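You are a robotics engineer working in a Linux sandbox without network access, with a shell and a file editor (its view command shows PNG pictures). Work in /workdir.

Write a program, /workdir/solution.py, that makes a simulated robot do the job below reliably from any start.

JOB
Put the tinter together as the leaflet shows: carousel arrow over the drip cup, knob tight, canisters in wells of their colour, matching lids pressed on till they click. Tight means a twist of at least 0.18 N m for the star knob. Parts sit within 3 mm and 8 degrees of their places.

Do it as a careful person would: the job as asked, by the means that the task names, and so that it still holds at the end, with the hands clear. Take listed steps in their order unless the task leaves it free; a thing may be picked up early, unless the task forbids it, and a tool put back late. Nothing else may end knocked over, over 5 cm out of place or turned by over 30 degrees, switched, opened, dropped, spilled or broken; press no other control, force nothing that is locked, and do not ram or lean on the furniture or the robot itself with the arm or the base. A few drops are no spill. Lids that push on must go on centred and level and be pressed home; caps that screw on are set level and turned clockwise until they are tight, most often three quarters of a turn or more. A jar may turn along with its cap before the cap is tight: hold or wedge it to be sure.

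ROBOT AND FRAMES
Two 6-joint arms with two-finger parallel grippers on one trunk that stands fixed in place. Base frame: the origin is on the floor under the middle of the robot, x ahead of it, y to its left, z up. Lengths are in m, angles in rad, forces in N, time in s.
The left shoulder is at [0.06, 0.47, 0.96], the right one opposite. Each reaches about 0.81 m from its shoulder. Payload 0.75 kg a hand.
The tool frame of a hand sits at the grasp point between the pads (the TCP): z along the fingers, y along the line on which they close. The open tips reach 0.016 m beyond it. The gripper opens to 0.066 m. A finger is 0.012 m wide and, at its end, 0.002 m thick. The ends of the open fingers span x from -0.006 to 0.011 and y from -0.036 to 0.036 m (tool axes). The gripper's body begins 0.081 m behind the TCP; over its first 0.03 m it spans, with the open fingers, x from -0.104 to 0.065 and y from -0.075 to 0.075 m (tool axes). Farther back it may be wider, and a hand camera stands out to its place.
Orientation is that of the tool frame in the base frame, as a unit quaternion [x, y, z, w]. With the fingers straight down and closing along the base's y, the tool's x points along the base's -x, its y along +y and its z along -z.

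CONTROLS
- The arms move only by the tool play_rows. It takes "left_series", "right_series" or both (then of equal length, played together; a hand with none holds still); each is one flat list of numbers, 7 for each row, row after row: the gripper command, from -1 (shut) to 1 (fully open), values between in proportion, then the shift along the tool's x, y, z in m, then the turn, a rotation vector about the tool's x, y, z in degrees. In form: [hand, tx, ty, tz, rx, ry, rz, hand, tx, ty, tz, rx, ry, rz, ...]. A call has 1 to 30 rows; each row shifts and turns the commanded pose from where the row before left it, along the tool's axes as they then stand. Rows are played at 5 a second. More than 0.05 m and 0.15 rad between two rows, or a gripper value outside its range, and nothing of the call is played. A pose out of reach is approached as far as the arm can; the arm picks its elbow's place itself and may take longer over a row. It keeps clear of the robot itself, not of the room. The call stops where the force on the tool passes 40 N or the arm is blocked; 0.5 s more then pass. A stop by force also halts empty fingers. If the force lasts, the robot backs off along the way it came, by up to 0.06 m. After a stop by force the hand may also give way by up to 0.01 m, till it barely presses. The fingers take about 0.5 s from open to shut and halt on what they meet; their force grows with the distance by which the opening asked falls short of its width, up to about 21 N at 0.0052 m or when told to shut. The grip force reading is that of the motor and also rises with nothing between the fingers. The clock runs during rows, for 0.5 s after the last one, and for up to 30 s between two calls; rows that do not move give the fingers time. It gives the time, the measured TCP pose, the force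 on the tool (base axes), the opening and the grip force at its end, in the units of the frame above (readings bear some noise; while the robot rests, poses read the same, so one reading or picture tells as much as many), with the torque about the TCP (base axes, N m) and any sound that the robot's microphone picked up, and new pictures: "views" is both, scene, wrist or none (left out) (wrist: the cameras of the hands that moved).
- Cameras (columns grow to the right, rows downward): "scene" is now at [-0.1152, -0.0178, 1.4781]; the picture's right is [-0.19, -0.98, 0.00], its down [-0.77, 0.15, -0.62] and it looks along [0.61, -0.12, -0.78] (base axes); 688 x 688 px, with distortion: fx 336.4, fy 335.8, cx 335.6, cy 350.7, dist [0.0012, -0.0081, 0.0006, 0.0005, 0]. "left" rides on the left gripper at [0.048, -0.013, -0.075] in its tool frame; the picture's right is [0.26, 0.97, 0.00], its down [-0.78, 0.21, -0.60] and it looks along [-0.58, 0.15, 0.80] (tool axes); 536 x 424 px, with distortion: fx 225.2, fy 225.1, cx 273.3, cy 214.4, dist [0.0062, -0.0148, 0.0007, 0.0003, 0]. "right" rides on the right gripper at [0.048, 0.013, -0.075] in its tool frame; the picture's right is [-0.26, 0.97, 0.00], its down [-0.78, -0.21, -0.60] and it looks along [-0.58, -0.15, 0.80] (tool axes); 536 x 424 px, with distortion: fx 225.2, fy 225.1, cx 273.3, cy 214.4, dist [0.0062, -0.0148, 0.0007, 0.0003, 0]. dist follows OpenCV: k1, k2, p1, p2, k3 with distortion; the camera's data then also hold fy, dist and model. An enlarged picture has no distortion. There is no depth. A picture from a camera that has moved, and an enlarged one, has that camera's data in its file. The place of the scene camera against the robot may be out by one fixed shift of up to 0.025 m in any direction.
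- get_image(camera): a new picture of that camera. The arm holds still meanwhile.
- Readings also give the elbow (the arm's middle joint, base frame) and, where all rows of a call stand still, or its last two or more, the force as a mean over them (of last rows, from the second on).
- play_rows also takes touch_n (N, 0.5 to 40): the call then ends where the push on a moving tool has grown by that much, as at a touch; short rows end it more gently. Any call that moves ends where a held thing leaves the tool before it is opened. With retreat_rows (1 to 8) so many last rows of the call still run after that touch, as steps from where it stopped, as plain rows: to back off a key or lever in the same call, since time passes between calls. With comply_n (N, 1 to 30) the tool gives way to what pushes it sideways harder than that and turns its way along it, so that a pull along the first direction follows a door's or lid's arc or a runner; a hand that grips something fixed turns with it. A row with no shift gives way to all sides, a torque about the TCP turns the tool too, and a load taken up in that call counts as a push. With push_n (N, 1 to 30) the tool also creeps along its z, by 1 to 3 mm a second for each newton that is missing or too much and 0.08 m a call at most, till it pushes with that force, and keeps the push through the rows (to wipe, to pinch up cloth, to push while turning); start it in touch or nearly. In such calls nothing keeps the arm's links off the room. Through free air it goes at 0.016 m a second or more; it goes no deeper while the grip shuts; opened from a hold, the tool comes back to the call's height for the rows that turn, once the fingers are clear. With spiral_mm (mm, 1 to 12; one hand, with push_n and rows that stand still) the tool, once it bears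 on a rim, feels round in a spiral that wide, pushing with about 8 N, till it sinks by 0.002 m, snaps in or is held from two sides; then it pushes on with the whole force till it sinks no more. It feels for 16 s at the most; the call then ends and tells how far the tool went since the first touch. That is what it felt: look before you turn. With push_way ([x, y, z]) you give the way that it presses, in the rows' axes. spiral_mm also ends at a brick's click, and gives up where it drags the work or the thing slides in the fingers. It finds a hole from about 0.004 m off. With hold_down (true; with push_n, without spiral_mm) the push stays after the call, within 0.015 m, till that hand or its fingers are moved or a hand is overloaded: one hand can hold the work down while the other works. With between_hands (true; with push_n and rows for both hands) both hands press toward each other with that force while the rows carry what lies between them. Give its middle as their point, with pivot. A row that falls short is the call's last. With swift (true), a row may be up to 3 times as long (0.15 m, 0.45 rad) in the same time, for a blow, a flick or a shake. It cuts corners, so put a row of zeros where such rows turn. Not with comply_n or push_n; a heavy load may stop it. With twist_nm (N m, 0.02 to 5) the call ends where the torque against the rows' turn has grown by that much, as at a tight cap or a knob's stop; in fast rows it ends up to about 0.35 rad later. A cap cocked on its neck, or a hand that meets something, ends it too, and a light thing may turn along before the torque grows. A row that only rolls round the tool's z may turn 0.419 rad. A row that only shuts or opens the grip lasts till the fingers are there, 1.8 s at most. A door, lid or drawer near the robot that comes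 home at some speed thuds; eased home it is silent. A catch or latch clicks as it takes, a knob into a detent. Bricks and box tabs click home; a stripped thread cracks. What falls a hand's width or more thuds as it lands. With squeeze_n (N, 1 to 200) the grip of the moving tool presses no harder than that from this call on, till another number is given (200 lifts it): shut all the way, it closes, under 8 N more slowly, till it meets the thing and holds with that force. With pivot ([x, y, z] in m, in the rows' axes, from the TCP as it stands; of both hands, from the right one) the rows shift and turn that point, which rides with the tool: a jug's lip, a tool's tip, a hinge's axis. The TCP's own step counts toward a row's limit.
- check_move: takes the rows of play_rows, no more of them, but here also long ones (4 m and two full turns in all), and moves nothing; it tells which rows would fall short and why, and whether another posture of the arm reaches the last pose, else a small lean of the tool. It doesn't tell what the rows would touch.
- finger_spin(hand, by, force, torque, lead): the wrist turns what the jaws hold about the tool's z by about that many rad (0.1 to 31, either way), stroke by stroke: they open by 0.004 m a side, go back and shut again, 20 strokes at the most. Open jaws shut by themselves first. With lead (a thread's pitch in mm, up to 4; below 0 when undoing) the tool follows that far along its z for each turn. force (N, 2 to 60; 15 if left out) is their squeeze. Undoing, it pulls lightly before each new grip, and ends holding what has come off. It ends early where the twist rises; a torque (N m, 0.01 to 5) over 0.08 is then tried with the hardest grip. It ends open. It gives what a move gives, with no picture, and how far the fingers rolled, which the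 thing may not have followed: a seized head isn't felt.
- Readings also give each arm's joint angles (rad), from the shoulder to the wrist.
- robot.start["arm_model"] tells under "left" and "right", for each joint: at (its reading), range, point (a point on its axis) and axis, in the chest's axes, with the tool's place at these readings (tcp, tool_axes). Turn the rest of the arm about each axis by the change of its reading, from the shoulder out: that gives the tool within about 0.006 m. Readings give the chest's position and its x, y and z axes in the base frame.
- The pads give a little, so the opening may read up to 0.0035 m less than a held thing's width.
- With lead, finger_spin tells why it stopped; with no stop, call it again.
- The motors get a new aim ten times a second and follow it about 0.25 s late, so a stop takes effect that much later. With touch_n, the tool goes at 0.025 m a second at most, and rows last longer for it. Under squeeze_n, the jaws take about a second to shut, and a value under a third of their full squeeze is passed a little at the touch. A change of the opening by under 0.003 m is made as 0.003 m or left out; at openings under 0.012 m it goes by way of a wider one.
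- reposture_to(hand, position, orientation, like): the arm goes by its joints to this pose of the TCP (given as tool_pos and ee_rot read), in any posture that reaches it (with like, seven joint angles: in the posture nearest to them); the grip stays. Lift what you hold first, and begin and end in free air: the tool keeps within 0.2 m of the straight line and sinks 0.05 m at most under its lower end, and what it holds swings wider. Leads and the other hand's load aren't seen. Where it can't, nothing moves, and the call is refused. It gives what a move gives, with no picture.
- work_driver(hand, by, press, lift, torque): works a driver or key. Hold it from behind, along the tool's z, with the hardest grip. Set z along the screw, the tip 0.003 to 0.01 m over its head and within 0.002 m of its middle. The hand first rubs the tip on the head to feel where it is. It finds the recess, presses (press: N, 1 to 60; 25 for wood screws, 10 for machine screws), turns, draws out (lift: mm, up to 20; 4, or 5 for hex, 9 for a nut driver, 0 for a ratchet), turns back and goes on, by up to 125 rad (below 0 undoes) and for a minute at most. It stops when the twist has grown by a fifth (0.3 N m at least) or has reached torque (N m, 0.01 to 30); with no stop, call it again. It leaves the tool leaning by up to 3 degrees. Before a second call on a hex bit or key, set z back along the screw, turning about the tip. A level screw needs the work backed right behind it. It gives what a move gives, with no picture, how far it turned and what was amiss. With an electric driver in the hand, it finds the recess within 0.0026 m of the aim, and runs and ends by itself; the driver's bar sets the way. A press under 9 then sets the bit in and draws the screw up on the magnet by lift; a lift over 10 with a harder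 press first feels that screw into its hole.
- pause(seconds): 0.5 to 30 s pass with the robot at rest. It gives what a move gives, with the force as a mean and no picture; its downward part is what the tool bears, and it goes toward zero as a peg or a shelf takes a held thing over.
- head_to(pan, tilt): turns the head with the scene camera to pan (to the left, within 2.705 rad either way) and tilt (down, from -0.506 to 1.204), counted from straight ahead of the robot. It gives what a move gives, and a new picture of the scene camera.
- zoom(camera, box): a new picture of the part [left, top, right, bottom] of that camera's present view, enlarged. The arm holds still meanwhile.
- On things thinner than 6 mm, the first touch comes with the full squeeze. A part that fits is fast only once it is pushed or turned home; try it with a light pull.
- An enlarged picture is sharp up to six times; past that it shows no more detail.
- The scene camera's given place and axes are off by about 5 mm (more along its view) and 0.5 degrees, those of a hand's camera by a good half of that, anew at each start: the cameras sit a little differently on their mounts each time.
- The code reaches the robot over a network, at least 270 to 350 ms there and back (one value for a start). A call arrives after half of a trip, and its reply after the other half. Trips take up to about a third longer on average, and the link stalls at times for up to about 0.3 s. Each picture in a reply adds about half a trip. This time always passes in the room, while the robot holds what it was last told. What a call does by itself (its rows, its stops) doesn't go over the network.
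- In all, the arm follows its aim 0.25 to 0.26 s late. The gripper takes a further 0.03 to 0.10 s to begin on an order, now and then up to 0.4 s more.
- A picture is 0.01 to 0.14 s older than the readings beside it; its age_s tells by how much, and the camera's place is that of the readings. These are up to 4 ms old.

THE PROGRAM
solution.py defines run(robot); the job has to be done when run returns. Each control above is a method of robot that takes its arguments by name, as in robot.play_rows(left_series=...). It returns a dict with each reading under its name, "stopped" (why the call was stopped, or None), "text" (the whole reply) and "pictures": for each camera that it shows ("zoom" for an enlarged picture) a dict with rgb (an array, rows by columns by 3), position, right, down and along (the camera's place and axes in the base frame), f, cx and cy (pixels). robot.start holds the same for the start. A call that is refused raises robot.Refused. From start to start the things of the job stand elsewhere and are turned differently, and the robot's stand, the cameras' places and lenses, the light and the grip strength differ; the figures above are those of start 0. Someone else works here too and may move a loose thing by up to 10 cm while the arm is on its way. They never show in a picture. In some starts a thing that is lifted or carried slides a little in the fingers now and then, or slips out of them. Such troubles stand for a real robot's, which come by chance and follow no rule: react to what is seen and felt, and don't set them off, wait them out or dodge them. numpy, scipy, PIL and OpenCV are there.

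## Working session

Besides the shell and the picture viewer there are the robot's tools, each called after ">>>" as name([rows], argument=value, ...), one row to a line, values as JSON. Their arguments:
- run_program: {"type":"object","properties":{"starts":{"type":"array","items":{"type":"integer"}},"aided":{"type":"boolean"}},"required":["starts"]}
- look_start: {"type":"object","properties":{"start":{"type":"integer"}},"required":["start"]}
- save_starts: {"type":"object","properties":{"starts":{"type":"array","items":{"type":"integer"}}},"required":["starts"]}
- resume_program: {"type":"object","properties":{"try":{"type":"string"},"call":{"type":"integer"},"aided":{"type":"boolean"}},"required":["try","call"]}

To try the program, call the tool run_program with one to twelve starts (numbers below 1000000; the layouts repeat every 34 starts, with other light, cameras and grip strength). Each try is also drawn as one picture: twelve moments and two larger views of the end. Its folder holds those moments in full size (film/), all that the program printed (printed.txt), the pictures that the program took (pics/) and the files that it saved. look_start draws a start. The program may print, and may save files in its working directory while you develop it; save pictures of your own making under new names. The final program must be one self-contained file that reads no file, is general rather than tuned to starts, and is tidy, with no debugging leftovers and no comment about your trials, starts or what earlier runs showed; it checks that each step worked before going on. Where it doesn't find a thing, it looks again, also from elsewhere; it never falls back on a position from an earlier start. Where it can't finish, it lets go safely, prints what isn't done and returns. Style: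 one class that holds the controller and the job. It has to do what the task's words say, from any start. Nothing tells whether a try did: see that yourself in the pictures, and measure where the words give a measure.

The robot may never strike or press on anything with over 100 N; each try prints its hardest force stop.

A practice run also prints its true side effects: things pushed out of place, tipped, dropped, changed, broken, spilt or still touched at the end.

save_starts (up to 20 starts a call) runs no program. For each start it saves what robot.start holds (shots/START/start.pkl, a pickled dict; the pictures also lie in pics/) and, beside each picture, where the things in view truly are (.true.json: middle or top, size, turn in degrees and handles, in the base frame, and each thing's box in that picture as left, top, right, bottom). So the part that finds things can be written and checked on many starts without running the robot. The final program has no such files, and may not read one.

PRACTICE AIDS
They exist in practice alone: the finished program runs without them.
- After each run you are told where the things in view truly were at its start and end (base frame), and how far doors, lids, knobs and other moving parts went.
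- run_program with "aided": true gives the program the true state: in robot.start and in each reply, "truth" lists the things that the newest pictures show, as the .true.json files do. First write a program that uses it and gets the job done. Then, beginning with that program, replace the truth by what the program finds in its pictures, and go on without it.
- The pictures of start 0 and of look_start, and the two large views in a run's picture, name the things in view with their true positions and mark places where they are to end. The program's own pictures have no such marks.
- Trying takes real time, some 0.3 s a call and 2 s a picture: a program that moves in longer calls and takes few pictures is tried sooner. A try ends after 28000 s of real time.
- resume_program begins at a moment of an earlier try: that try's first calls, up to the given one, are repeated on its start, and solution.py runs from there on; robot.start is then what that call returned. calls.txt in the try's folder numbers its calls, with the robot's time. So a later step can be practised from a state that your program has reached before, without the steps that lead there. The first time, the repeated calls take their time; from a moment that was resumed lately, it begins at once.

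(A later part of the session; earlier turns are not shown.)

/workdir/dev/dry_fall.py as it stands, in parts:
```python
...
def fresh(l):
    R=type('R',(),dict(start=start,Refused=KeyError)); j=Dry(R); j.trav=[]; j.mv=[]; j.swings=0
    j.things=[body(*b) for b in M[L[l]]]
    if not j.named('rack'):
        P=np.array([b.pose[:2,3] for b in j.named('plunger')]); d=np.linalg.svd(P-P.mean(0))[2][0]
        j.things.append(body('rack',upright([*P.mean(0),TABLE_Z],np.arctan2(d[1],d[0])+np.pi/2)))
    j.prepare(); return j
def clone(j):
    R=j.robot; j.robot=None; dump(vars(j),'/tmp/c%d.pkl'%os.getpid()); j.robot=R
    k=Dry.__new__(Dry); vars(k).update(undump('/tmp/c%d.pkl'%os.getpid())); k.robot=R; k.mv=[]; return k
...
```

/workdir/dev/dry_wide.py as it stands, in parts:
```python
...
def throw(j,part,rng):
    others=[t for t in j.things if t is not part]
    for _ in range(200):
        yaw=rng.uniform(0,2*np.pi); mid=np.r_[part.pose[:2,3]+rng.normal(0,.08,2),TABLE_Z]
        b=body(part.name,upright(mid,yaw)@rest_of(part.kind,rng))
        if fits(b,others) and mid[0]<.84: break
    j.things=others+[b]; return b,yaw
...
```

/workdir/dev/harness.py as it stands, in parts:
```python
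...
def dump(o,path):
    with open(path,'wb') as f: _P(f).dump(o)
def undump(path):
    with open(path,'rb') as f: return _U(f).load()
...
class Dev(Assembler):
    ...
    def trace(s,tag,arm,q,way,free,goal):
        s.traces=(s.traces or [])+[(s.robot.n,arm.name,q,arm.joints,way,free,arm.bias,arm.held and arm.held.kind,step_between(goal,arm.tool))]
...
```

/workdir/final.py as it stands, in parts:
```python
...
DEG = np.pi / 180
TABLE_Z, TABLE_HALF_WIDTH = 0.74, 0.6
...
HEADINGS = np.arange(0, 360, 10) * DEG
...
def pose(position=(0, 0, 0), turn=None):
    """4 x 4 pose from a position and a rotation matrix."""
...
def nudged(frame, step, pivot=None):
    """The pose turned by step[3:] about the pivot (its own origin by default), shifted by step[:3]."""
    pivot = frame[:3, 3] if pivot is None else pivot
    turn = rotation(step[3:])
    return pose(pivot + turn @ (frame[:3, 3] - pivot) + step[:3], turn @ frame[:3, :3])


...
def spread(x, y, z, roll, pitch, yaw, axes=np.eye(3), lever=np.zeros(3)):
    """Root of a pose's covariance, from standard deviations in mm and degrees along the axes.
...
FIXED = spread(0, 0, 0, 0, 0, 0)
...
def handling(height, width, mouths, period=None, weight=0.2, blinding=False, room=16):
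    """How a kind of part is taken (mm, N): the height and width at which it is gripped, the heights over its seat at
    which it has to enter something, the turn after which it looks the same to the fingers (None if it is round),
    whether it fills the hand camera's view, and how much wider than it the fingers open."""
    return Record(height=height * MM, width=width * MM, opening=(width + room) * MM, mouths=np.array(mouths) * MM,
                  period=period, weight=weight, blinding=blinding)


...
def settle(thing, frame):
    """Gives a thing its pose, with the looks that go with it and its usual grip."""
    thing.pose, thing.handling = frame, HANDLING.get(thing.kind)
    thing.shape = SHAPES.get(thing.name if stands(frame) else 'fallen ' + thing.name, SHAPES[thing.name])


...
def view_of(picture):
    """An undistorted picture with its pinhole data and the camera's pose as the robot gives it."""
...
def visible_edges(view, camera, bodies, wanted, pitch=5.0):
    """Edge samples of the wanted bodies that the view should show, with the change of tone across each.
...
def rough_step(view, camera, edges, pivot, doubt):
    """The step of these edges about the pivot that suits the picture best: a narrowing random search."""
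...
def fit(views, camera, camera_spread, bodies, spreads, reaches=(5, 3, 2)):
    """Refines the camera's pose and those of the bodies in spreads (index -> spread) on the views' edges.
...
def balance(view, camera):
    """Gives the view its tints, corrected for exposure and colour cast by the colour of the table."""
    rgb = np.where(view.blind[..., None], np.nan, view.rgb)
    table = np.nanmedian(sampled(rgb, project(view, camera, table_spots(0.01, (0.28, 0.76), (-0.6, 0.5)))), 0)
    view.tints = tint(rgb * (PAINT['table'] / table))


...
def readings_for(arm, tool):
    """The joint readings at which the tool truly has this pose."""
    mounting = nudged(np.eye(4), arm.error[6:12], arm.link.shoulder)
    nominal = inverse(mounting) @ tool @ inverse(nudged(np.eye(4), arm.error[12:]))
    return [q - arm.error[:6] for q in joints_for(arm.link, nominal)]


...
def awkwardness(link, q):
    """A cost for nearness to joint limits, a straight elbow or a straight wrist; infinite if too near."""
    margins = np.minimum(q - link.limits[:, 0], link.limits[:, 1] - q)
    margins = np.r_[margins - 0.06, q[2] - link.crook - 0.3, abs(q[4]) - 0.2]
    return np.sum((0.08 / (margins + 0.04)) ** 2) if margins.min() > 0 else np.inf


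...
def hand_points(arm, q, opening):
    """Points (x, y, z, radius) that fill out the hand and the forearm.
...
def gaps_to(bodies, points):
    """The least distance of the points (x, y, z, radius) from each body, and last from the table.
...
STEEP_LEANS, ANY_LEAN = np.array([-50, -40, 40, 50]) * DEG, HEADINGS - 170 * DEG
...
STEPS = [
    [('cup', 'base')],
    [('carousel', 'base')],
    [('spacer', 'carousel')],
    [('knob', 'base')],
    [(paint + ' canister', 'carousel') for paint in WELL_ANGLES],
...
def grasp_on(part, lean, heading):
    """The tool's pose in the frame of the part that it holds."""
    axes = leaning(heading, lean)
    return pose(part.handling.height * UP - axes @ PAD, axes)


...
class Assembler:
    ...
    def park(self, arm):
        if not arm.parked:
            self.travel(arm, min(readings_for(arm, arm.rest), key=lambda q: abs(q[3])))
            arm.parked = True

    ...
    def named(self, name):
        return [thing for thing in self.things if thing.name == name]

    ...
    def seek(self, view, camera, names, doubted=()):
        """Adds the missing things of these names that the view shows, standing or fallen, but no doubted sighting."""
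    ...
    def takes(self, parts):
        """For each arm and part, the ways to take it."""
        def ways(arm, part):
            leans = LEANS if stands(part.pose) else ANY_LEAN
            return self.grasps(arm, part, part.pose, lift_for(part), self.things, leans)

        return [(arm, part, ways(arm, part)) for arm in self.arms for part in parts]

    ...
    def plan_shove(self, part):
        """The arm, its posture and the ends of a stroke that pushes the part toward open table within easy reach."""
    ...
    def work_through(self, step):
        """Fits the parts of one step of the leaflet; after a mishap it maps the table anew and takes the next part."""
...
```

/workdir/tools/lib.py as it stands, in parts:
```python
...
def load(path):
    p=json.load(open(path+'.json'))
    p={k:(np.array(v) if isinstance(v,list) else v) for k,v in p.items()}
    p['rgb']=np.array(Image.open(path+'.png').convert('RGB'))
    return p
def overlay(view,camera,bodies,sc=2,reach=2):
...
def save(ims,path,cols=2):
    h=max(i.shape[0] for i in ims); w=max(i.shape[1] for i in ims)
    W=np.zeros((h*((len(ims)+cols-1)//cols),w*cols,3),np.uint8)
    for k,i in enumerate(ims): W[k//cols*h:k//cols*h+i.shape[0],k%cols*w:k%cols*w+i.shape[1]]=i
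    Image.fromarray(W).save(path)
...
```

```bash
cd /workdir && sed -n 1,30p dev/dry_fall.py; cat > dev/t_314.py <<'E'
import sys
_m=__name__; __name__='x'; exec(open('/workdir/dev/dry_wide.py').read()); __name__=_m
R='/workdir/runs/046_start314/pics/'
def state():
    j=fresh(314%34)
    for s in STEPS[:6]: j.work_through(s)
    j.work_through([s for s in STEPS[6] if 'blue' not in s[0]])
    for a in j.arms: j.park(a)
    j.things=[t for t in j.things if t.name!='blue lid']
    view=view_of(load(R+'960_right')); cam=view.given
    sp={i:FIXED for i,t in enumerate(j.things) if t.kind not in('leaflet','trunk')}
    doubt=spread(15,15,10,3,3,3); e=visible_edges(view,cam,j.things,sp)
    cam=nudged(cam,-rough_step(view,cam,e,cam[:3,3],doubt)); cam,_=fit([view],cam,doubt,j.things,sp,(9,7,4,2,2))
    balance(view,cam); j.last_seen['blue lid']=np.zeros(3); j.seek(view,cam,['blue lid'])
    save([overlay(view,cam,j.things,2)],'/tmp/m.png',1)
    c=clone(j); c.robot=None; dump(vars(c),'/tmp/s314.pkl')
if __name__=='__main__':
    state(); st=undump('/tmp/s314.pkl')
    for t in st['things']:
        if t.kind in('base','rack','leaflet') or t.name=='blue lid': print(t.name,t.pose[:3,3],t.pose[:3,0],t.pose[2,2],t.score)
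E
python dev/t_314.py
```

```text
import sys
_n=__name__; __name__='x'; exec(open('/workdir/dev/dry.py').read()); __name__=_n
import copy
M=pickle.load(open('/workdir/dev/maps.pkl','rb'))
for f in glob.glob('/workdir/runs/0[2-9]*/state_*.pkl'):
    if int(f.split('_')[-1][:-4])<12 and int(f.split('/')[-2][:3])>=23:
        step,st,_=undump(f); M[f.split('/')[-2]]=[(b.name,b.pose) for b in st['things']]
L={int(k.split('start')[-1])%34:k for k in sorted(M)}
start=pickle.load(open('/workdir/shots/0/start.pkl','rb'))
def fresh(l):
    R=type('R',(),dict(start=start,Refused=KeyError)); j=Dry(R); j.trav=[]; j.mv=[]; j.swings=0
    j.things=[body(*b) for b in M[L[l]]]
    if not j.named('rack'):
        P=np.array([b.pose[:2,3] for b in j.named('plunger')]); d=np.linalg.svd(P-P.mean(0))[2][0]
        j.things.append(body('rack',upright([*P.mean(0),TABLE_Z],np.arctan2(d[1],d[0])+np.pi/2)))
    j.prepare(); return j
def clone(j):
    R=j.robot; j.robot=None; dump(vars(j),'/tmp/c%d.pkl'%os.getpid()); j.robot=R
    k=Dry.__new__(Dry); vars(k).update(undump('/tmp/c%d.pkl'%os.getpid())); k.robot=R; k.mv=[]; return k
def topple(j,part,rng):
    others=[t for t in j.things if t is not part]
    for _ in range(200):
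        yaw=rng.uniform(0,2*np.pi); d=rng.uniform(.0,.09) if part.kind=='stirrer' else rng.uniform(0,.05)
        mid=part.pose[:3,3]+d*np.array([np.cos(yaw),np.sin(yaw),0])+np.r_[rng.normal(0,.012,2),0]; mid[2]=TABLE_Z
        rest=lying(19.8,54,-8.2,rng.uniform(0,180)) if part.kind=='stirrer' else lying(23,37,roll=rng.choice([68.5,-68.5]))
        if part.kind=='lid': rest=FALLEN['lid'][int('wheel' not in sys.argv)]
        b=body(part.name,upright(mid,yaw)@rest); pts=carry(b.pose,outline(b.shape,UP,.006)[0])
        g=gaps_to([t for t in others if t.kind!='carousel'],np.c_[pts,np.zeros(len(pts))])
        if g[:-1].min()>0: break
    j.things=others+[b]; return b,yaw
```

View /tmp/m.png

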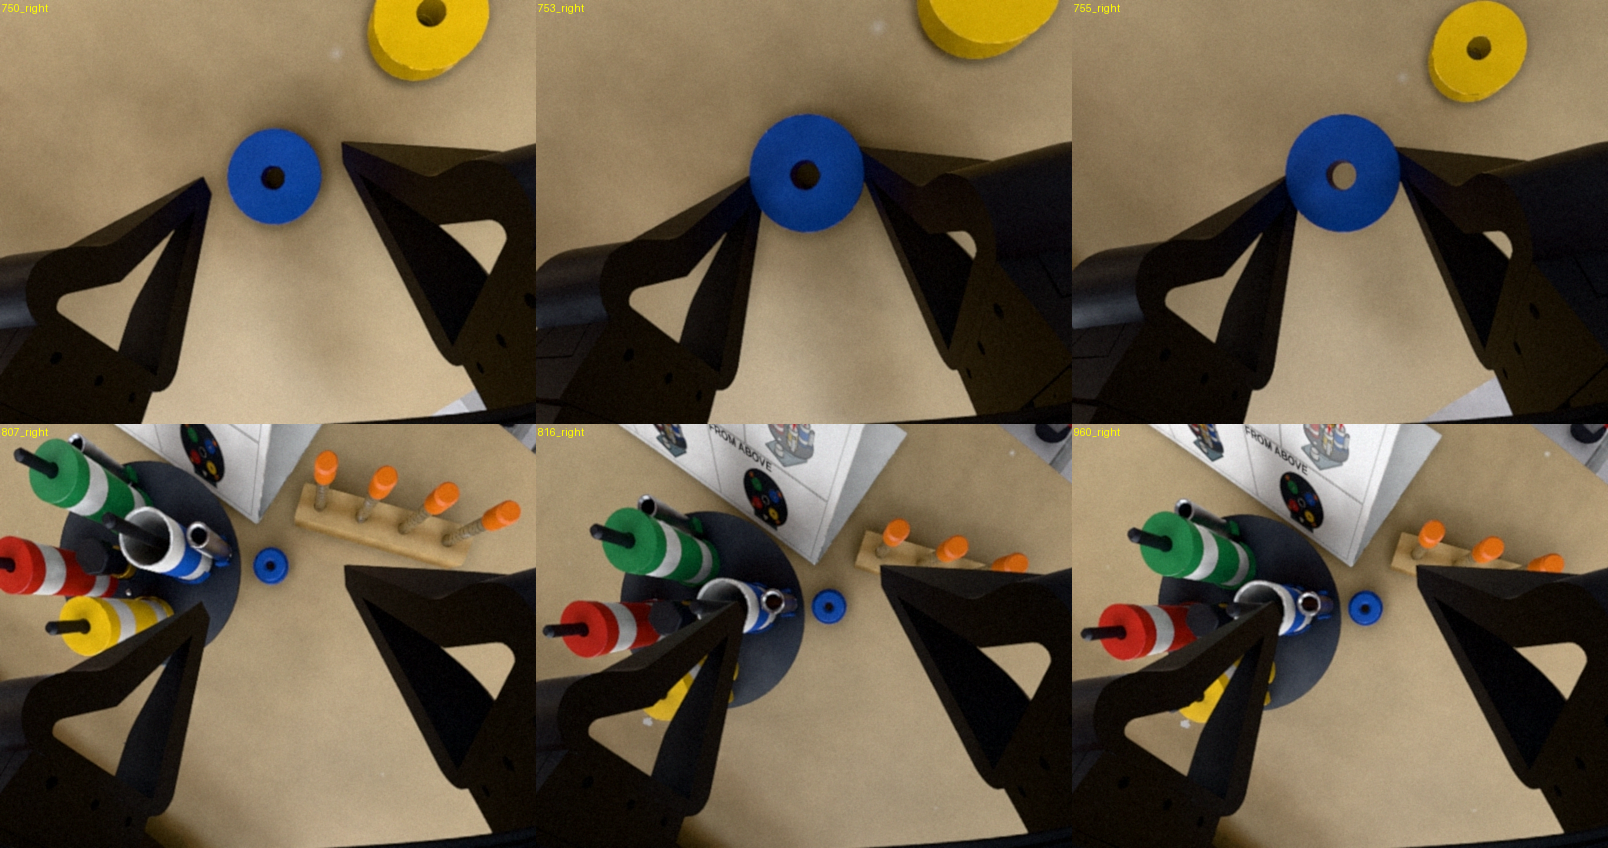

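```bash
cd /workdir && sed -i "s/^_m=__name__; __name__='x'; \(.*\); __name__=_m/_q=__name__; __name__='x'; \1; __name__=_q/" dev/t_314.py && python dev/t_314.py && cat > /tmp/t.py <<'E'
_z=__name__; __name__='x'; exec(open('/workdir/dev/t_314.py').read())
j=fresh(8); R0=j.robot; vars(j).update(undump('/tmp/s314.pkl')); j.robot=R0; j.verbose=True
for t in j.things: settle(t,t.pose)
lid=j.named('blue lid')[0]
for a,p,w in j.takes([lid]): print(a.name,len(w),w[np.argsort(w[:,0])[:5],:3]/[1,DEG,DEG])
arm=j.arms[1]; best=[]
for lean,heading in product(ANY_LEAN,HEADINGS):
    tool=lid.pose@grasp_on(lid,lean,heading)
    slant=np.arccos(-tool[2,2])
    if slant>80*DEG: continue
    for q in readings_for(arm,tool):
        g=gaps_to(j.things,hand_points(arm,q,lid.handling.opening))
        best.append((g.min()*1e3,(j.things+[Record(name='table')])[g.argmin()].name,round(slant/DEG),round(np.arctan2(-tool[1,2],-tool[0,2])/DEG),round(lean/DEG),round(heading/DEG),round(awkwardness(arm.link,q),1)))
for b in sorted(best,reverse=True)[:25]: print(b)
print(j.plan_shove(lid))
E
python /tmp/t.py
```

```text
base [ 0.529  -0.0995  0.74  ] [ 1.     -0.0032  0.    ] 1.0 0.0
leaflet [0.6539 0.0587 0.74  ] [0.9997 0.0238 0.    ] 1.0 0.0
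rack [ 0.7353 -0.2846  0.74  ] [-0.9416 -0.3367  0.    ] 1.0 0.0
blue lid [ 0.6206 -0.2029  0.756 ] [-0.0799 -0.9968 -0.    ] -1.0 0.41157081526006806
left 0 []
right 0 []
(np.float64(1.7168887209084716), 'carousel', 50, -95, 130, 180, np.float64(1.8))
(np.float64(1.7168887209084716), 'carousel', 50, -95, 130, 180, np.float64(1.8))
(np.float64(1.5414626566693235), 'carousel', 40, -95, -140, 0, np.float64(1.0))
(np.float64(1.541462656669268), 'carousel', 40, -95, -140, 0, np.float64(1.0))
(np.float64(1.390055818861785), 'rack', 50, -85, 130, 170, inf)
(np.float64(1.390055818861674), 'rack', 50, -85, 130, 170, inf)
(np.float64(1.1557853718930886), 'plunger', 40, -85, -140, 350, inf)
(np.float64(1.1557853718930886), 'plunger', 40, -85, -140, 350, inf)
(np.float64(-1.1164656052693873), 'carousel', 40, -95, 140, 180, np.float64(1.0))
(np.float64(-1.1164656052694704), 'carousel', 40, -95, 140, 180, np.float64(1.0))
(np.float64(-2.6250821285828536), 'plunger', 30, -85, -150, 350, inf)
(np.float64(-2.6250821285828536), 'plunger', 30, -85, -150, 350, inf)
(np.float64(-3.319403541556645), 'carousel', 30, -95, -150, 0, np.float64(1.1))
(np.float64(-3.319403541556673), 'carousel', 30, -95, -150, 0, np.float64(1.1))
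(np.float64(-3.4229140647100635), 'plunger', 40, -85, 140, 170, inf)
(np.float64(-3.4229140647100635), 'plunger', 40, -85, 140, 170, inf)
(np.float64(-3.4695234136406166), 'plunger', 30, -85, 150, 170, inf)
(np.float64(-3.4695234136406214), 'plunger', 30, -85, 150, 170, inf)
(np.float64(-4.691615610157671), 'carousel', 50, -105, 130, 190, np.float64(0.3))
(np.float64(-4.691615610157685), 'carousel', 50, -105, 130, 190, np.float64(0.3))
(np.float64(-5.32754963085047), 'table', 60, -105, 120, 190, np.float64(0.6))
(np.float64(-5.327549630850581), 'table', 60, -85, 120, 170, inf)
(np.float64(-5.327549630850581), 'table', 60, -85, 120, 170, inf)
(np.float64(-5.327549630850581), 'table', 60, -105, 120, 190, np.float64(0.6))
(np.float64(-5.327549630850692), 'table', 60, -95, 120, 180, inf)
(namespace(name='right', link=namespace(shoulder=array([ 0.0602, -0.4701,  0.9599]), sense=np.float64(1.0), upper=np.float64(0.30586080167291785), crook=np.float64(0.19593463862813137), fore=np.float64(0.2999848829524582), hand=np.float64(0.19964753942886446), limits=array([[-3.0543,  3.0543],
       [-1.8151,  1.2217],
       [ 0.0349,  3.1067],
       [-3.0543,  3.0543],
       [-1.8326,  2.1991],
       [-3.0543,  3.0543]])), rest=array([[ 0.4545,  0.766 ,  0.4545,  0.34  ],
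       [ 0.5417, -0.6428,  0.5417, -0.48  ],
       [ 0.7071,  0.    , -0.7071,  1.08  ],
       [ 0.    ,  0.    ,  0.    ,  1.    ]]), parked=True, given_mount=array([[-0.2556, -0.7774, -0.5748,  0.0487],
       [ 0.9668, -0.2043, -0.1536,  0.0127],
       [ 0.002 , -0.5949,  0.8038, -0.0731],
       [ 0.    ,  0.    ,  0.    ,  1.    ]]), mount=array([[-0.2556, -0.7774, -0.5748,  0.0487],
       [ 0.9668, -0.2043, -0.1536,  0.0127],
       [ 0.002 , -0.5949,  0.8038, -0.0731],
       [ 0.    ,  0.    ,  0.    ,  1.    ]]), error=array([0., 0., 0., 0., 0., 0., 0., 0., 0., 0., 0., 0., 0., 0., 0., 0., 0., 0.]), doubt=array([[0.0016, 0.    , 0.    , 0.    , 0.    , 0.    , 0.    , 0.    , 0.    , 0.    , 0.    , 0.    , 0.    , 0.    , 0.    , 0.    , 0.    , 0.    ],
       [0.    , 0.0016, 0.    , 0.    , 0.    , 0.    , 0.    , 0.    , 0.    , 0.    , 0.    , 0.    , 0.    , 0.    , 0.    , 0.    , 0.    , 0.    ],
       [0.    , 0.    , 0.0016, 0.    , 0.    , 0.    , 0.    , 0.    , 0.    , 0.    , 0.    , 0.    , 0.    , 0.    , 0.    , 0.    , 0.    , 0.    ],
       [0.    , 0.    , 0.    , 0.0016, 0.    , 0.    , 0.    , 0.    , 0.    , 0.    , 0.    , 0.    , 0.    , 0.    , 0.    , 0.    , 0.    , 0.    ],
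       [0.    , 0.    , 0.    , 0.    , 0.0016, 0.    , 0.    , 0.    , 0.    , 0.    , 0.    , 0.    , 0.    , 0.    , 0.    , 0.    , 0.    , 0.    ],
       [0.    , 0.    , 0.    , 0.    , 0.    , 0.0016, 0.    , 0.    , 0.    , 0.    , 0.    , 0.    , 0.    , 0.    , 0.    , 0.    , 0.    , 0.    ],
       [0.    , 0.    , 0.    , 0.    , 0.    , 0.    , 0.0002, 0.    , 0.    , 0.    , 0.    , 0.    , 0.    , 0.    , 0.    , 0.    , 0.    , 0.    ],
       [0.    , 0.    , 0.    , 0.    , 0.    , 0.    , 0.    , 0.0002, 0.    , 0.    , 0.    , 0.    , 0.    , 0.    , 0.    , 0.    , 0.    , 0.    ],
       [0.    , 0.    , 0.    , 0.    , 0.    , 0.    , 0.    , 0.    , 0.    , 0.    , 0.    , 0.    , 0.    , 0.    , 0.    , 0.    , 0.    , 0.    ],
       [0.    , 0.    , 0.    , 0.    , 0.    , 0.    , 0.    , 0.    , 0.    , 0.0001, 0.    , 0.    , 0.    , 0.    , 0.    , 0.    , 0.    , 0.    ],
       [0.    , 0.    , 0.    , 0.    , 0.    , 0.    , 0.    , 0.    , 0.    , 0.    , 0.0001, 0.    , 0.    , 0.    , 0.    , 0.    , 0.    , 0.    ],
       [0.    , 0.    , 0.    , 0.    , 0.    , 0.    , 0.    , 0.    , 0.    , 0.    , 0.    , 0.0001, 0.    , 0.    , 0.    , 0.    , 0.    , 0.    ],
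       [0.    , 0.    , 0.    , 0.    , 0.    , 0.    , 0.    , 0.    , 0.    , 0.    , 0.    , 0.    , 0.    , 0.    , 0.    , 0.    , 0.    , 0.    ],
       [0.    , 0.    , 0.    , 0.    , 0.    , 0.    , 0.    , 0.    , 0.    , 0.    , 0.    , 0.    , 0.    , 0.    , 0.    , 0.    , 0.    , 0.    ],
       [0.    , 0.    , 0.    , 0.    , 0.    , 0.    , 0.    , 0.    , 0.    , 0.    , 0.    , 0.    , 0.    , 0.    , 0.    , 0.    , 0.    , 0.    ],
       [0.    , 0.    , 0.    , 0.    , 0.    , 0.    , 0.    , 0.    , 0.    , 0.    , 0.    , 0.    , 0.    , 0.    , 0.    , 0.0001, 0.    , 0.    ],
       [0.    , 0.    , 0.    , 0.    , 0.    , 0.    , 0.    , 0.    , 0.    , 0.    , 0.    , 0.    , 0.    , 0.    , 0.    , 0.    , 0.0001, 0.    ],
       [0.    , 0.    , 0.    , 0.    , 0.    , 0.    , 0.    , 0.    , 0.    , 0.    , 0.    , 0.    , 0.    , 0.    , 0.    , 0.    , 0.    , 0.0001]]), bias=array([0., 0., 0., 0., 0., 0.]), aim=array([[-1.    ,  0.0019,  0.0032,  0.238 ],
       [ 0.0019,  1.    , -0.0017, -0.7819],
       [-0.0032, -0.0017, -1.    ,  1.1134],
       [ 0.    ,  0.    ,  0.    ,  1.    ]]), jaws=1.0, held=None, grip=array([[ 0.1504,  0.8529,  0.5   , -0.0015],
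       [ 0.9848, -0.1736, -0.    ,  0.    ],
       [ 0.0868,  0.4924, -0.866 ,  0.0195],
       [ 0.    ,  0.    ,  0.    ,  1.    ]]), joints=array([-0.5582, -0.4438,  2.1323,  0.7923,  1.3887,  1.5859]), width=0.064, tool=array([[ 0.4545,  0.766 ,  0.4545,  0.34  ],
       [ 0.5417, -0.6428,  0.5417, -0.48  ],
       [ 0.7071,  0.    , -0.7071,  1.08  ],
       [ 0.    ,  0.    ,  0.    ,  1.    ]]), home=(namespace(wayside=True, host=None, local=array([[ 0.772 ,  0.6356,  0.    ,  0.5161],
       [-0.6356,  0.772 ,  0.    , -0.535 ],
       [ 0.    ,  0.    ,  1.    ,  0.74  ],
       [ 0.    ,  0.    ,  0.    ,  1.    ]]), mouths=[], depth=0.0), 0, array([-0.3473,  0.6065,  1.9023,  0.9466,  0.5656,  1.2863]))), array([12.1872, -0.9599,  4.3633,  0.1972,  1.1349,  0.9967,  1.2159,  0.8427, -1.819 ]), array([ 0.6586, -0.2029,  0.74  ]), array([ 0.6086, -0.2029,  0.74  ]))
```

```bash
cd /workdir && cat > /tmp/slips.py <<'E'
import glob,pickle,re,os,numpy as np
tot=0
for d in sorted(glob.glob('/workdir/runs/0[2-9]*_start*')):
    if not os.path.exists(d+'/log.pkl') or not os.path.exists(d+'/trace.txt'): continue
    T=open(d+'/trace.txt').read().splitlines()
    if any('DROPPING' in l or 'FLING' in l for l in T): continue
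    log={e[0]:e for e in pickle.load(open(d+'/log.pkl','rb'))[0]}
    last=None
    for l in T:
        if 'lean/heading' in l: cur=l; arm='left' if ' left ' in l else 'right'; tot+=1
        if '  width' in l: last=int(l.split()[0])
        if 'MISHAP' in l and 'slipped' in l:
            n=int(l.split()[0]); e=log[n]; g=log[last]
            print(d[-12:],l.split('MISHAP')[1][:22],e[1],'call+%d'%(n-last),'dt %.1f'%(e[3]['time_s']-g[3]['time_s']),np.round(g[3][arm+'_tool_pos'],2),np.round(e[3][arm+'_tool_pos'],2),(e[3]['stopped'] or '')[:30])
print(tot)
E
python /tmp/slips.py; grep -c . runs/046_start312/calls.txt; cat runs/046_start312/printed.txt
```

```text
036_start224  the cup slipped out o reposture_to call+5 dt 6.6 [0.54 0.44 0.77] [0.53 0.14 0.88] stopped (left hand): the held 
038_start232  the green canister sl reposture_to call+4 dt 5.4 [ 0.39 -0.3   0.81] [ 0.4  -0.3   0.99] stopped (right hand): the held
038_start232  the blue canister sli reposture_to call+5 dt 5.8 [ 0.45 -0.46  0.81] [ 0.45 -0.46  0.94] stopped (right hand): the held
038_start233  the green canister sl reposture_to call+4 dt 5.4 [0.32 0.05 0.81] [0.32 0.05 0.95] stopped (left hand): the held 
s/041_start2  the blue lid slipped  reposture_to call+5 dt 7.0 [ 0.49 -0.23  0.76] [ 0.38 -0.46  0.91] stopped (right hand): the held
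s/041_start2  the blue canister sli reposture_to call+5 dt 6.8 [ 0.31 -0.39  0.81] [ 0.47 -0.32  0.93] stopped (right hand): the held
s/041_start2  the blue canister sli reposture_to call+4 dt 6.9 [0.32 0.05 0.82] [0.32 0.05 1.06] stopped (right hand): the held
043_start238  the carousel slipped  play_rows call+2 dt 2.6 [0.32 0.08 0.77] [0.33 0.08 0.83] stopped in row 5 (right hand):
043_start238  the spacer slipped ou reposture_to call+4 dt 5.1 [0.49 0.36 0.76] [0.39 0.15 0.82] stopped (left hand): the held 
043_start240  the stirrer slipped o reposture_to call+6 dt 9.7 [ 0.6  -0.22  0.84] [ 0.34 -0.14  0.92] stopped (right hand): the held
044_start261  the blue lid slipped  reposture_to call+4 dt 5.7 [ 0.52 -0.12  0.76] [ 0.52 -0.12  0.88] stopped (right hand): the held
865
939
Trouble: the spacer slipped out of the fingers.
Trouble: the spacer slipped out of the fingers.
Trouble: the green canister slipped out of the fingers.
The tinter is assembled.
```

```bash
cd /workdir && cat > dev/dry_ring.py <<'E'
"""As dry_wide, with the part landing close round the carousel on the side it came from."""
_src_w=open('/workdir/dev/dry_wide.py').read()
_src_w=_src_w.replace("mid=np.r_[part.pose[:2,3]+rng.normal(0,.08,2),TABLE_Z]","c=j.named('base')[0].pose[:2,3]; d=part.pose[:2,3]-c; a=np.arctan2(d[1],d[0])+rng.uniform(-1.2,1.2); mid=np.r_[c+rng.uniform(.1,.2)*np.array([np.cos(a),np.sin(a)]),TABLE_Z]")
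exec(_src_w)
E
rm -rf /tmp/cases; (python dev/dry_ring.py lid 12 8 3 20 > /tmp/ring_lid.txt 2>&1 &) ; timeout 560 python dev/dry_ring.py stirrer 12 8 3 > /tmp/ring_st.txt 2>&1; cut -c1-130 /tmp/ring_lid.txt /tmp/ring_st.txt
```

```text
lid 8,0 ok   [ 0.51 -0.27] r0.17 far0.49 yaw 5 z-1 39s 0  li4w li4f
lid 8,1 ok   [ 0.43 -0.2 ] r0.14 far0.46 yaw 108 z1 7s 0  
lid 8,2 ok   [ 0.56 -0.21] r0.12 far0.56 yaw 225 z-1 35s 0  li5w
lid 8,3 ok   [ 0.48 -0.26] r0.17 far0.47 yaw 183 z1 2s 0  
lid 8,4 FAIL [ 0.62 -0.16] r0.11 far0.64 yaw 249 z-1 16s 4 {'no hand can bring the re'} 
lid 8,5 ok   [ 0.65 -0.24] r0.18 far0.63 yaw 106 z1 4s 0  
lid 8,6 ok   [ 0.52 -0.24] r0.14 far0.52 yaw 65 z1 4s 0  
lid 8,7 ok   [ 0.53 -0.28] r0.18 far0.50 yaw 309 z1 3s 0  
lid 8,8 ok   [ 0.58 -0.22] r0.13 far0.57 yaw 128 z-1 46s 0  li4w li2w
lid 8,9 ok   [ 0.51 -0.26] r0.16 far0.50 yaw 303 z1 4s 0  
lid 8,10 FAIL [ 0.54 -0.2 ] r0.11 far0.55 yaw 112 z1 64s 4 {'no hand can bring the gr'} li2w
lid 8,11 ok   [ 0.38 -0.23] r0.20 far0.40 yaw 219 z1 8s 0  
lid 3,0 ok   [ 0.5  -0.13] r0.13 far0.56 yaw 202 z1 18s 0  li2w
lid 3,1 ok   [ 0.33 -0.  ] r0.19 far0.54 yaw 72 z1 10s 0  
lid 3,2 FAIL [ 0.66 -0.06] r0.16 far0.73 yaw 254 z-1 2s 4 {'no hand can bring the ye'} 
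lid 3,3 FAIL [ 0.59 -0.11] r0.13 far0.64 yaw 150 z1 19s 4 {'no hand can bring the re'} 
lid 3,4 ok   [ 0.37 -0.07] r0.16 far0.51 yaw 324 z-1 57s 0  li4w li3w
lid 3,5 ok   [ 0.37 -0.04] r0.15 far0.53 yaw 249 z-1 44s 0  li4w
lid 3,6 ok   [ 0.38 -0.12] r0.19 far0.47 yaw 108 z1 3s 0  
lid 3,7 ok   [ 0.59 -0.18] r0.19 far0.60 yaw 243 z-1 38s 0  li4w
stirrer 8,0 ok   [ 0.55 -0.27] r0.17 far0.53 yaw 5 z-0 33s 0  st6w st4f
stirrer 8,1 ok   [ 0.48 -0.23] r0.14 far0.48 yaw 108 z-0 32s 0  st5w st4f
stirrer 8,2 ok   [ 0.41 -0.23] r0.17 far0.43 yaw 195 z-0 8s 0  
stirrer 8,3 ok   [ 0.41 -0.22] r0.17 far0.43 yaw 183 z-0 4s 0  
stirrer 8,4 FAIL [ 0.62 -0.15] r0.10 far0.65 yaw 61 z-0 14s 4 {'no hand can bring the st'} 
stirrer 8,5 ok   [ 0.63 -0.23] r0.16 far0.61 yaw 115 z-0 41s 0  st6w st7f
stirrer 8,6 ok   [ 0.58 -0.23] r0.14 far0.57 yaw 65 z-0 33s 0  st10w
stirrer 8,7 ok   [ 0.56 -0.27] r0.18 far0.54 yaw 309 z-0 26s 0  st4w st4f
stirrer 8,8 ok   [ 0.52 -0.23] r0.13 far0.51 yaw 128 z-0 28s 0  st9w
stirrer 8,9 ok   [ 0.61 -0.23] r0.16 far0.60 yaw 188 z-0 37s 0  st8w st9f
stirrer 8,10 ok   [ 0.5  -0.24] r0.14 far0.50 yaw 305 z-0 13s 0  st4f
stirrer 8,11 ok   [ 0.57 -0.24] r0.15 far0.56 yaw 31 z-0 43s 0  st9w st6f
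stirrer 3,0 ok   [ 0.51 -0.13] r0.12 far0.56 yaw 202 z-0 10s 0  st4f st4f
stirrer 3,1 ok   [ 0.52 -0.12] r0.12 far0.58 yaw 344 z-0 41s 0  st4f PU2s st5f
stirrer 3,2 ok   [ 0.54 -0.12] r0.11 far0.59 yaw 347 z-0 28s 0  PU3s st7f
stirrer 3,3 FAIL [ 0.67 -0.04] r0.16 far0.75 yaw 76 z-0 8s 4 {'no hand can bring the st'} 
stirrer 3,4 ok   [ 0.57 -0.16] r0.16 far0.60 yaw 324 z-0 22s 0  st6w st4f
stirrer 3,5 ok   [ 0.56 -0.15] r0.15 far0.59 yaw 249 z-0 9s 0  st4f
stirrer 3,6 FAIL [ 0.47 -0.09] r0.10 far0.56 yaw 353 z-0 13s 4 {'no hand can bring the st'} 
```

```bash
cd /workdir && cmp final.py solution.py && echo same && wc -l solution.py && pgrep -af python; ls; ls -d */046* tries/046* runs/046* 2>/dev/null | head -30
```

```text
same
2071 solution.py
dev
final.py
pics
runs
shots
solution.py
src
start0
tools
runs/046_start306
runs/046_start306
runs/046_start307
runs/046_start307
runs/046_start308
runs/046_start308
runs/046_start309
runs/046_start309
runs/046_start310
runs/046_start310
runs/046_start311
runs/046_start311
runs/046_start312
runs/046_start312
runs/046_start313
runs/046_start313
runs/046_start314
runs/046_start314
runs/046_start315
runs/046_start315
runs/046_start316
runs/046_start316
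runs/046_start317
runs/046_start317
```

```bash
cd /workdir && ls runs/046_start308 runs/046_start308/film; cat /tmp/ring_lid.txt; cat tools/mont.py
```

```text
runs/046_start308:
calls.txt
film
film.png
pics
printed.txt
solution.py

runs/046_start308/film:
00_0s.png
01_57s.png
02_97s.png
03_159s.png
04_221s.png
05_348s.png
06_483s.png
07_706s.png
08_829s.png
09_1023s.png
10_1197s.png
11_1441s.png
lid 8,0 ok   [ 0.51 -0.27] r0.17 far0.49 yaw 5 z-1 39s 0  li4w li4f
lid 8,1 ok   [ 0.43 -0.2 ] r0.14 far0.46 yaw 108 z1 7s 0  
lid 8,2 ok   [ 0.56 -0.21] r0.12 far0.56 yaw 225 z-1 35s 0  li5w
lid 8,3 ok   [ 0.48 -0.26] r0.17 far0.47 yaw 183 z1 2s 0  
lid 8,4 FAIL [ 0.62 -0.16] r0.11 far0.64 yaw 249 z-1 16s 4 {'no hand can bring the re'} 
lid 8,5 ok   [ 0.65 -0.24] r0.18 far0.63 yaw 106 z1 4s 0  
lid 8,6 ok   [ 0.52 -0.24] r0.14 far0.52 yaw 65 z1 4s 0  
lid 8,7 ok   [ 0.53 -0.28] r0.18 far0.50 yaw 309 z1 3s 0  
lid 8,8 ok   [ 0.58 -0.22] r0.13 far0.57 yaw 128 z-1 46s 0  li4w li2w
lid 8,9 ok   [ 0.51 -0.26] r0.16 far0.50 yaw 303 z1 4s 0  
lid 8,10 FAIL [ 0.54 -0.2 ] r0.11 far0.55 yaw 112 z1 64s 4 {'no hand can bring the gr'} li2w
lid 8,11 ok   [ 0.38 -0.23] r0.20 far0.40 yaw 219 z1 8s 0  
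lid 3,0 ok   [ 0.5  -0.13] r0.13 far0.56 yaw 202 z1 18s 0  li2w
lid 3,1 ok   [ 0.33 -0.  ] r0.19 far0.54 yaw 72 z1 10s 0  
lid 3,2 FAIL [ 0.66 -0.06] r0.16 far0.73 yaw 254 z-1 2s 4 {'no hand can bring the ye'} 
lid 3,3 FAIL [ 0.59 -0.11] r0.13 far0.64 yaw 150 z1 19s 4 {'no hand can bring the re'} 
lid 3,4 ok   [ 0.37 -0.07] r0.16 far0.51 yaw 324 z-1 57s 0  li4w li3w
lid 3,5 ok   [ 0.37 -0.04] r0.15 far0.53 yaw 249 z-1 44s 0  li4w
lid 3,6 ok   [ 0.38 -0.12] r0.19 far0.47 yaw 108 z1 3s 0  
lid 3,7 ok   [ 0.59 -0.18] r0.19 far0.60 yaw 243 z-1 38s 0  li4w
import sys
from PIL import Image, ImageDraw
out=sys.argv[1]; cols=int(sys.argv[2]); sc=float(sys.argv[3]); fs=sys.argv[4:]
ims=[Image.open(f).convert('RGB') for f in fs]
ims=[i.resize((int(i.width*sc),int(i.height*sc)),Image.LANCZOS) for i in ims]
w=max(i.width for i in ims); h=max(i.height for i in ims)
rows=(len(ims)+cols-1)//cols
W=Image.new('RGB',(w*cols,h*rows))
for k,i in enumerate(ims):
    ImageDraw.Draw(i).text((2,2),fs[k].split('/')[-1][:-4],fill=(255,255,0))
    W.paste(i,((k%cols)*w,(k//cols)*h))
W.save(out)
```

View /workdir/runs/046_start308/film.png

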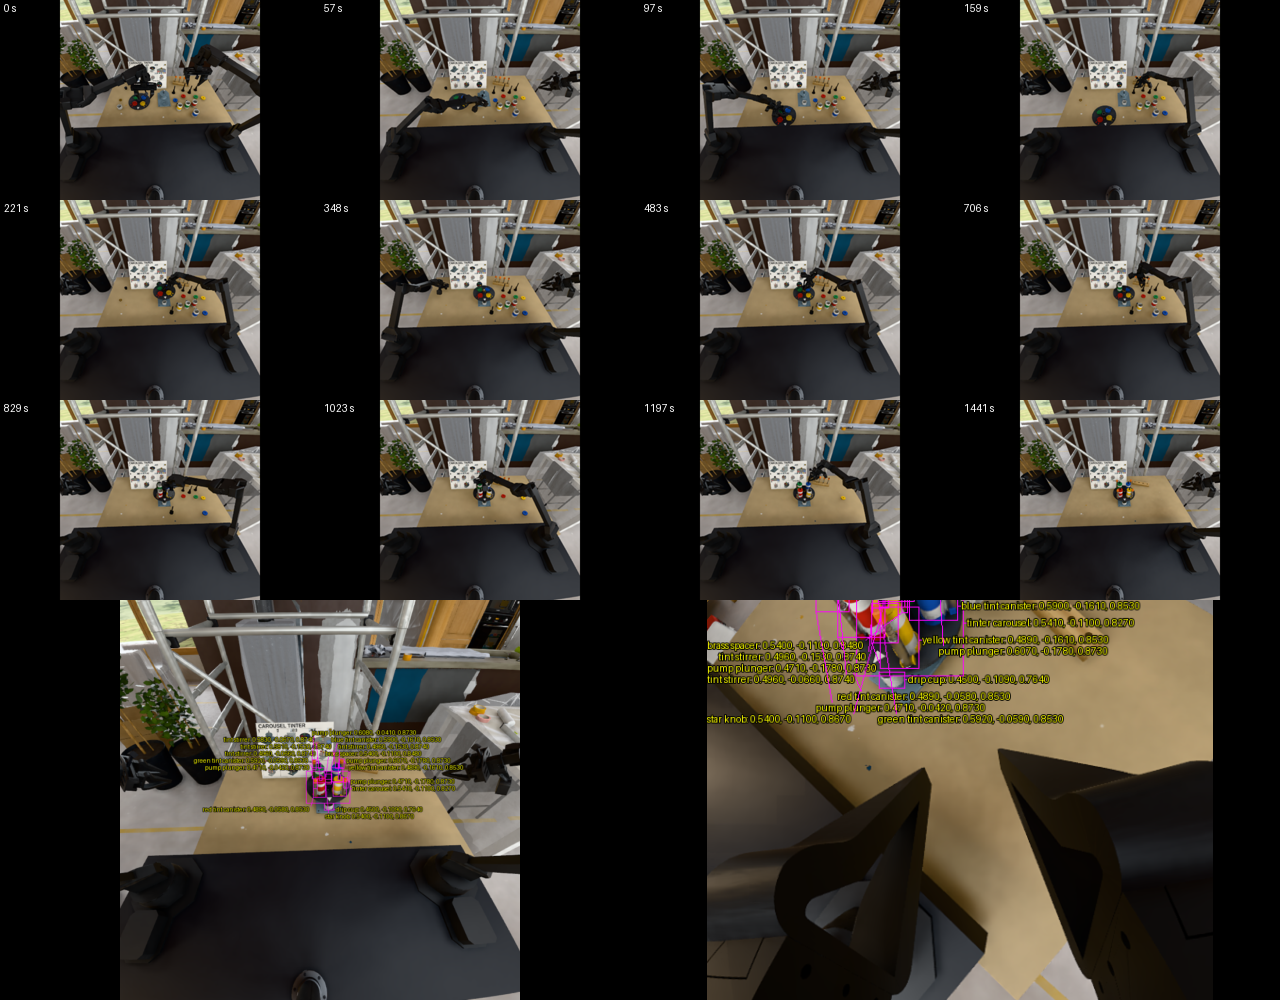

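```bash
cd /workdir && for s in 306 307 308 314; do ls runs/046_start$s/pics/*.png | tail -4; tail -3 runs/046_start$s/printed.txt; done; python - <<'E'
from PIL import Image
im=Image.open('runs/046_start308/film/11_1441s.png'); print(im.size)
E
```

```text
runs/046_start306/pics/870_right.png
runs/046_start306/pics/872_zoom.png
runs/046_start306/pics/873_zoom.png
runs/046_start306/pics/874_zoom.png
The tinter is assembled.
runs/046_start307/pics/880_right.png
runs/046_start307/pics/882_zoom.png
runs/046_start307/pics/883_zoom.png
runs/046_start307/pics/884_zoom.png
The tinter is assembled.
runs/046_start308/pics/946_right.png
runs/046_start308/pics/950_zoom.png
runs/046_start308/pics/951_zoom.png
runs/046_start308/pics/952_zoom.png
The tinter is assembled.
runs/046_start314/pics/955_zoom.png
runs/046_start314/pics/956_zoom.png
runs/046_start314/pics/957_zoom.png
runs/046_start314/pics/960_right.png
Trouble: no hand can bring the blue lid to its place.
Giving up: the lid step could not be finished.
Not done: blue lid on the blue canister, plunger on the green canister, plunger on the red canister, plunger on the blue canister, plunger on the yellow canister
(640, 400)
```

```bash
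cd /workdir && mkdir -p /tmp/ends && for s in $(seq 306 317); do f=$(ls runs/046_start$s/pics/*_zoom.png | sort -t/ -k4 -n | tail -2 | head -1); cp $f /tmp/ends/$s.png; done; python - <<'E'
from PIL import Image
print(Image.open('/tmp/ends/306.png').size)
E
python tools/mont.py /tmp/ends_046.png 4 0.55 /tmp/ends/3*.png
```

```text
(688, 688)
```

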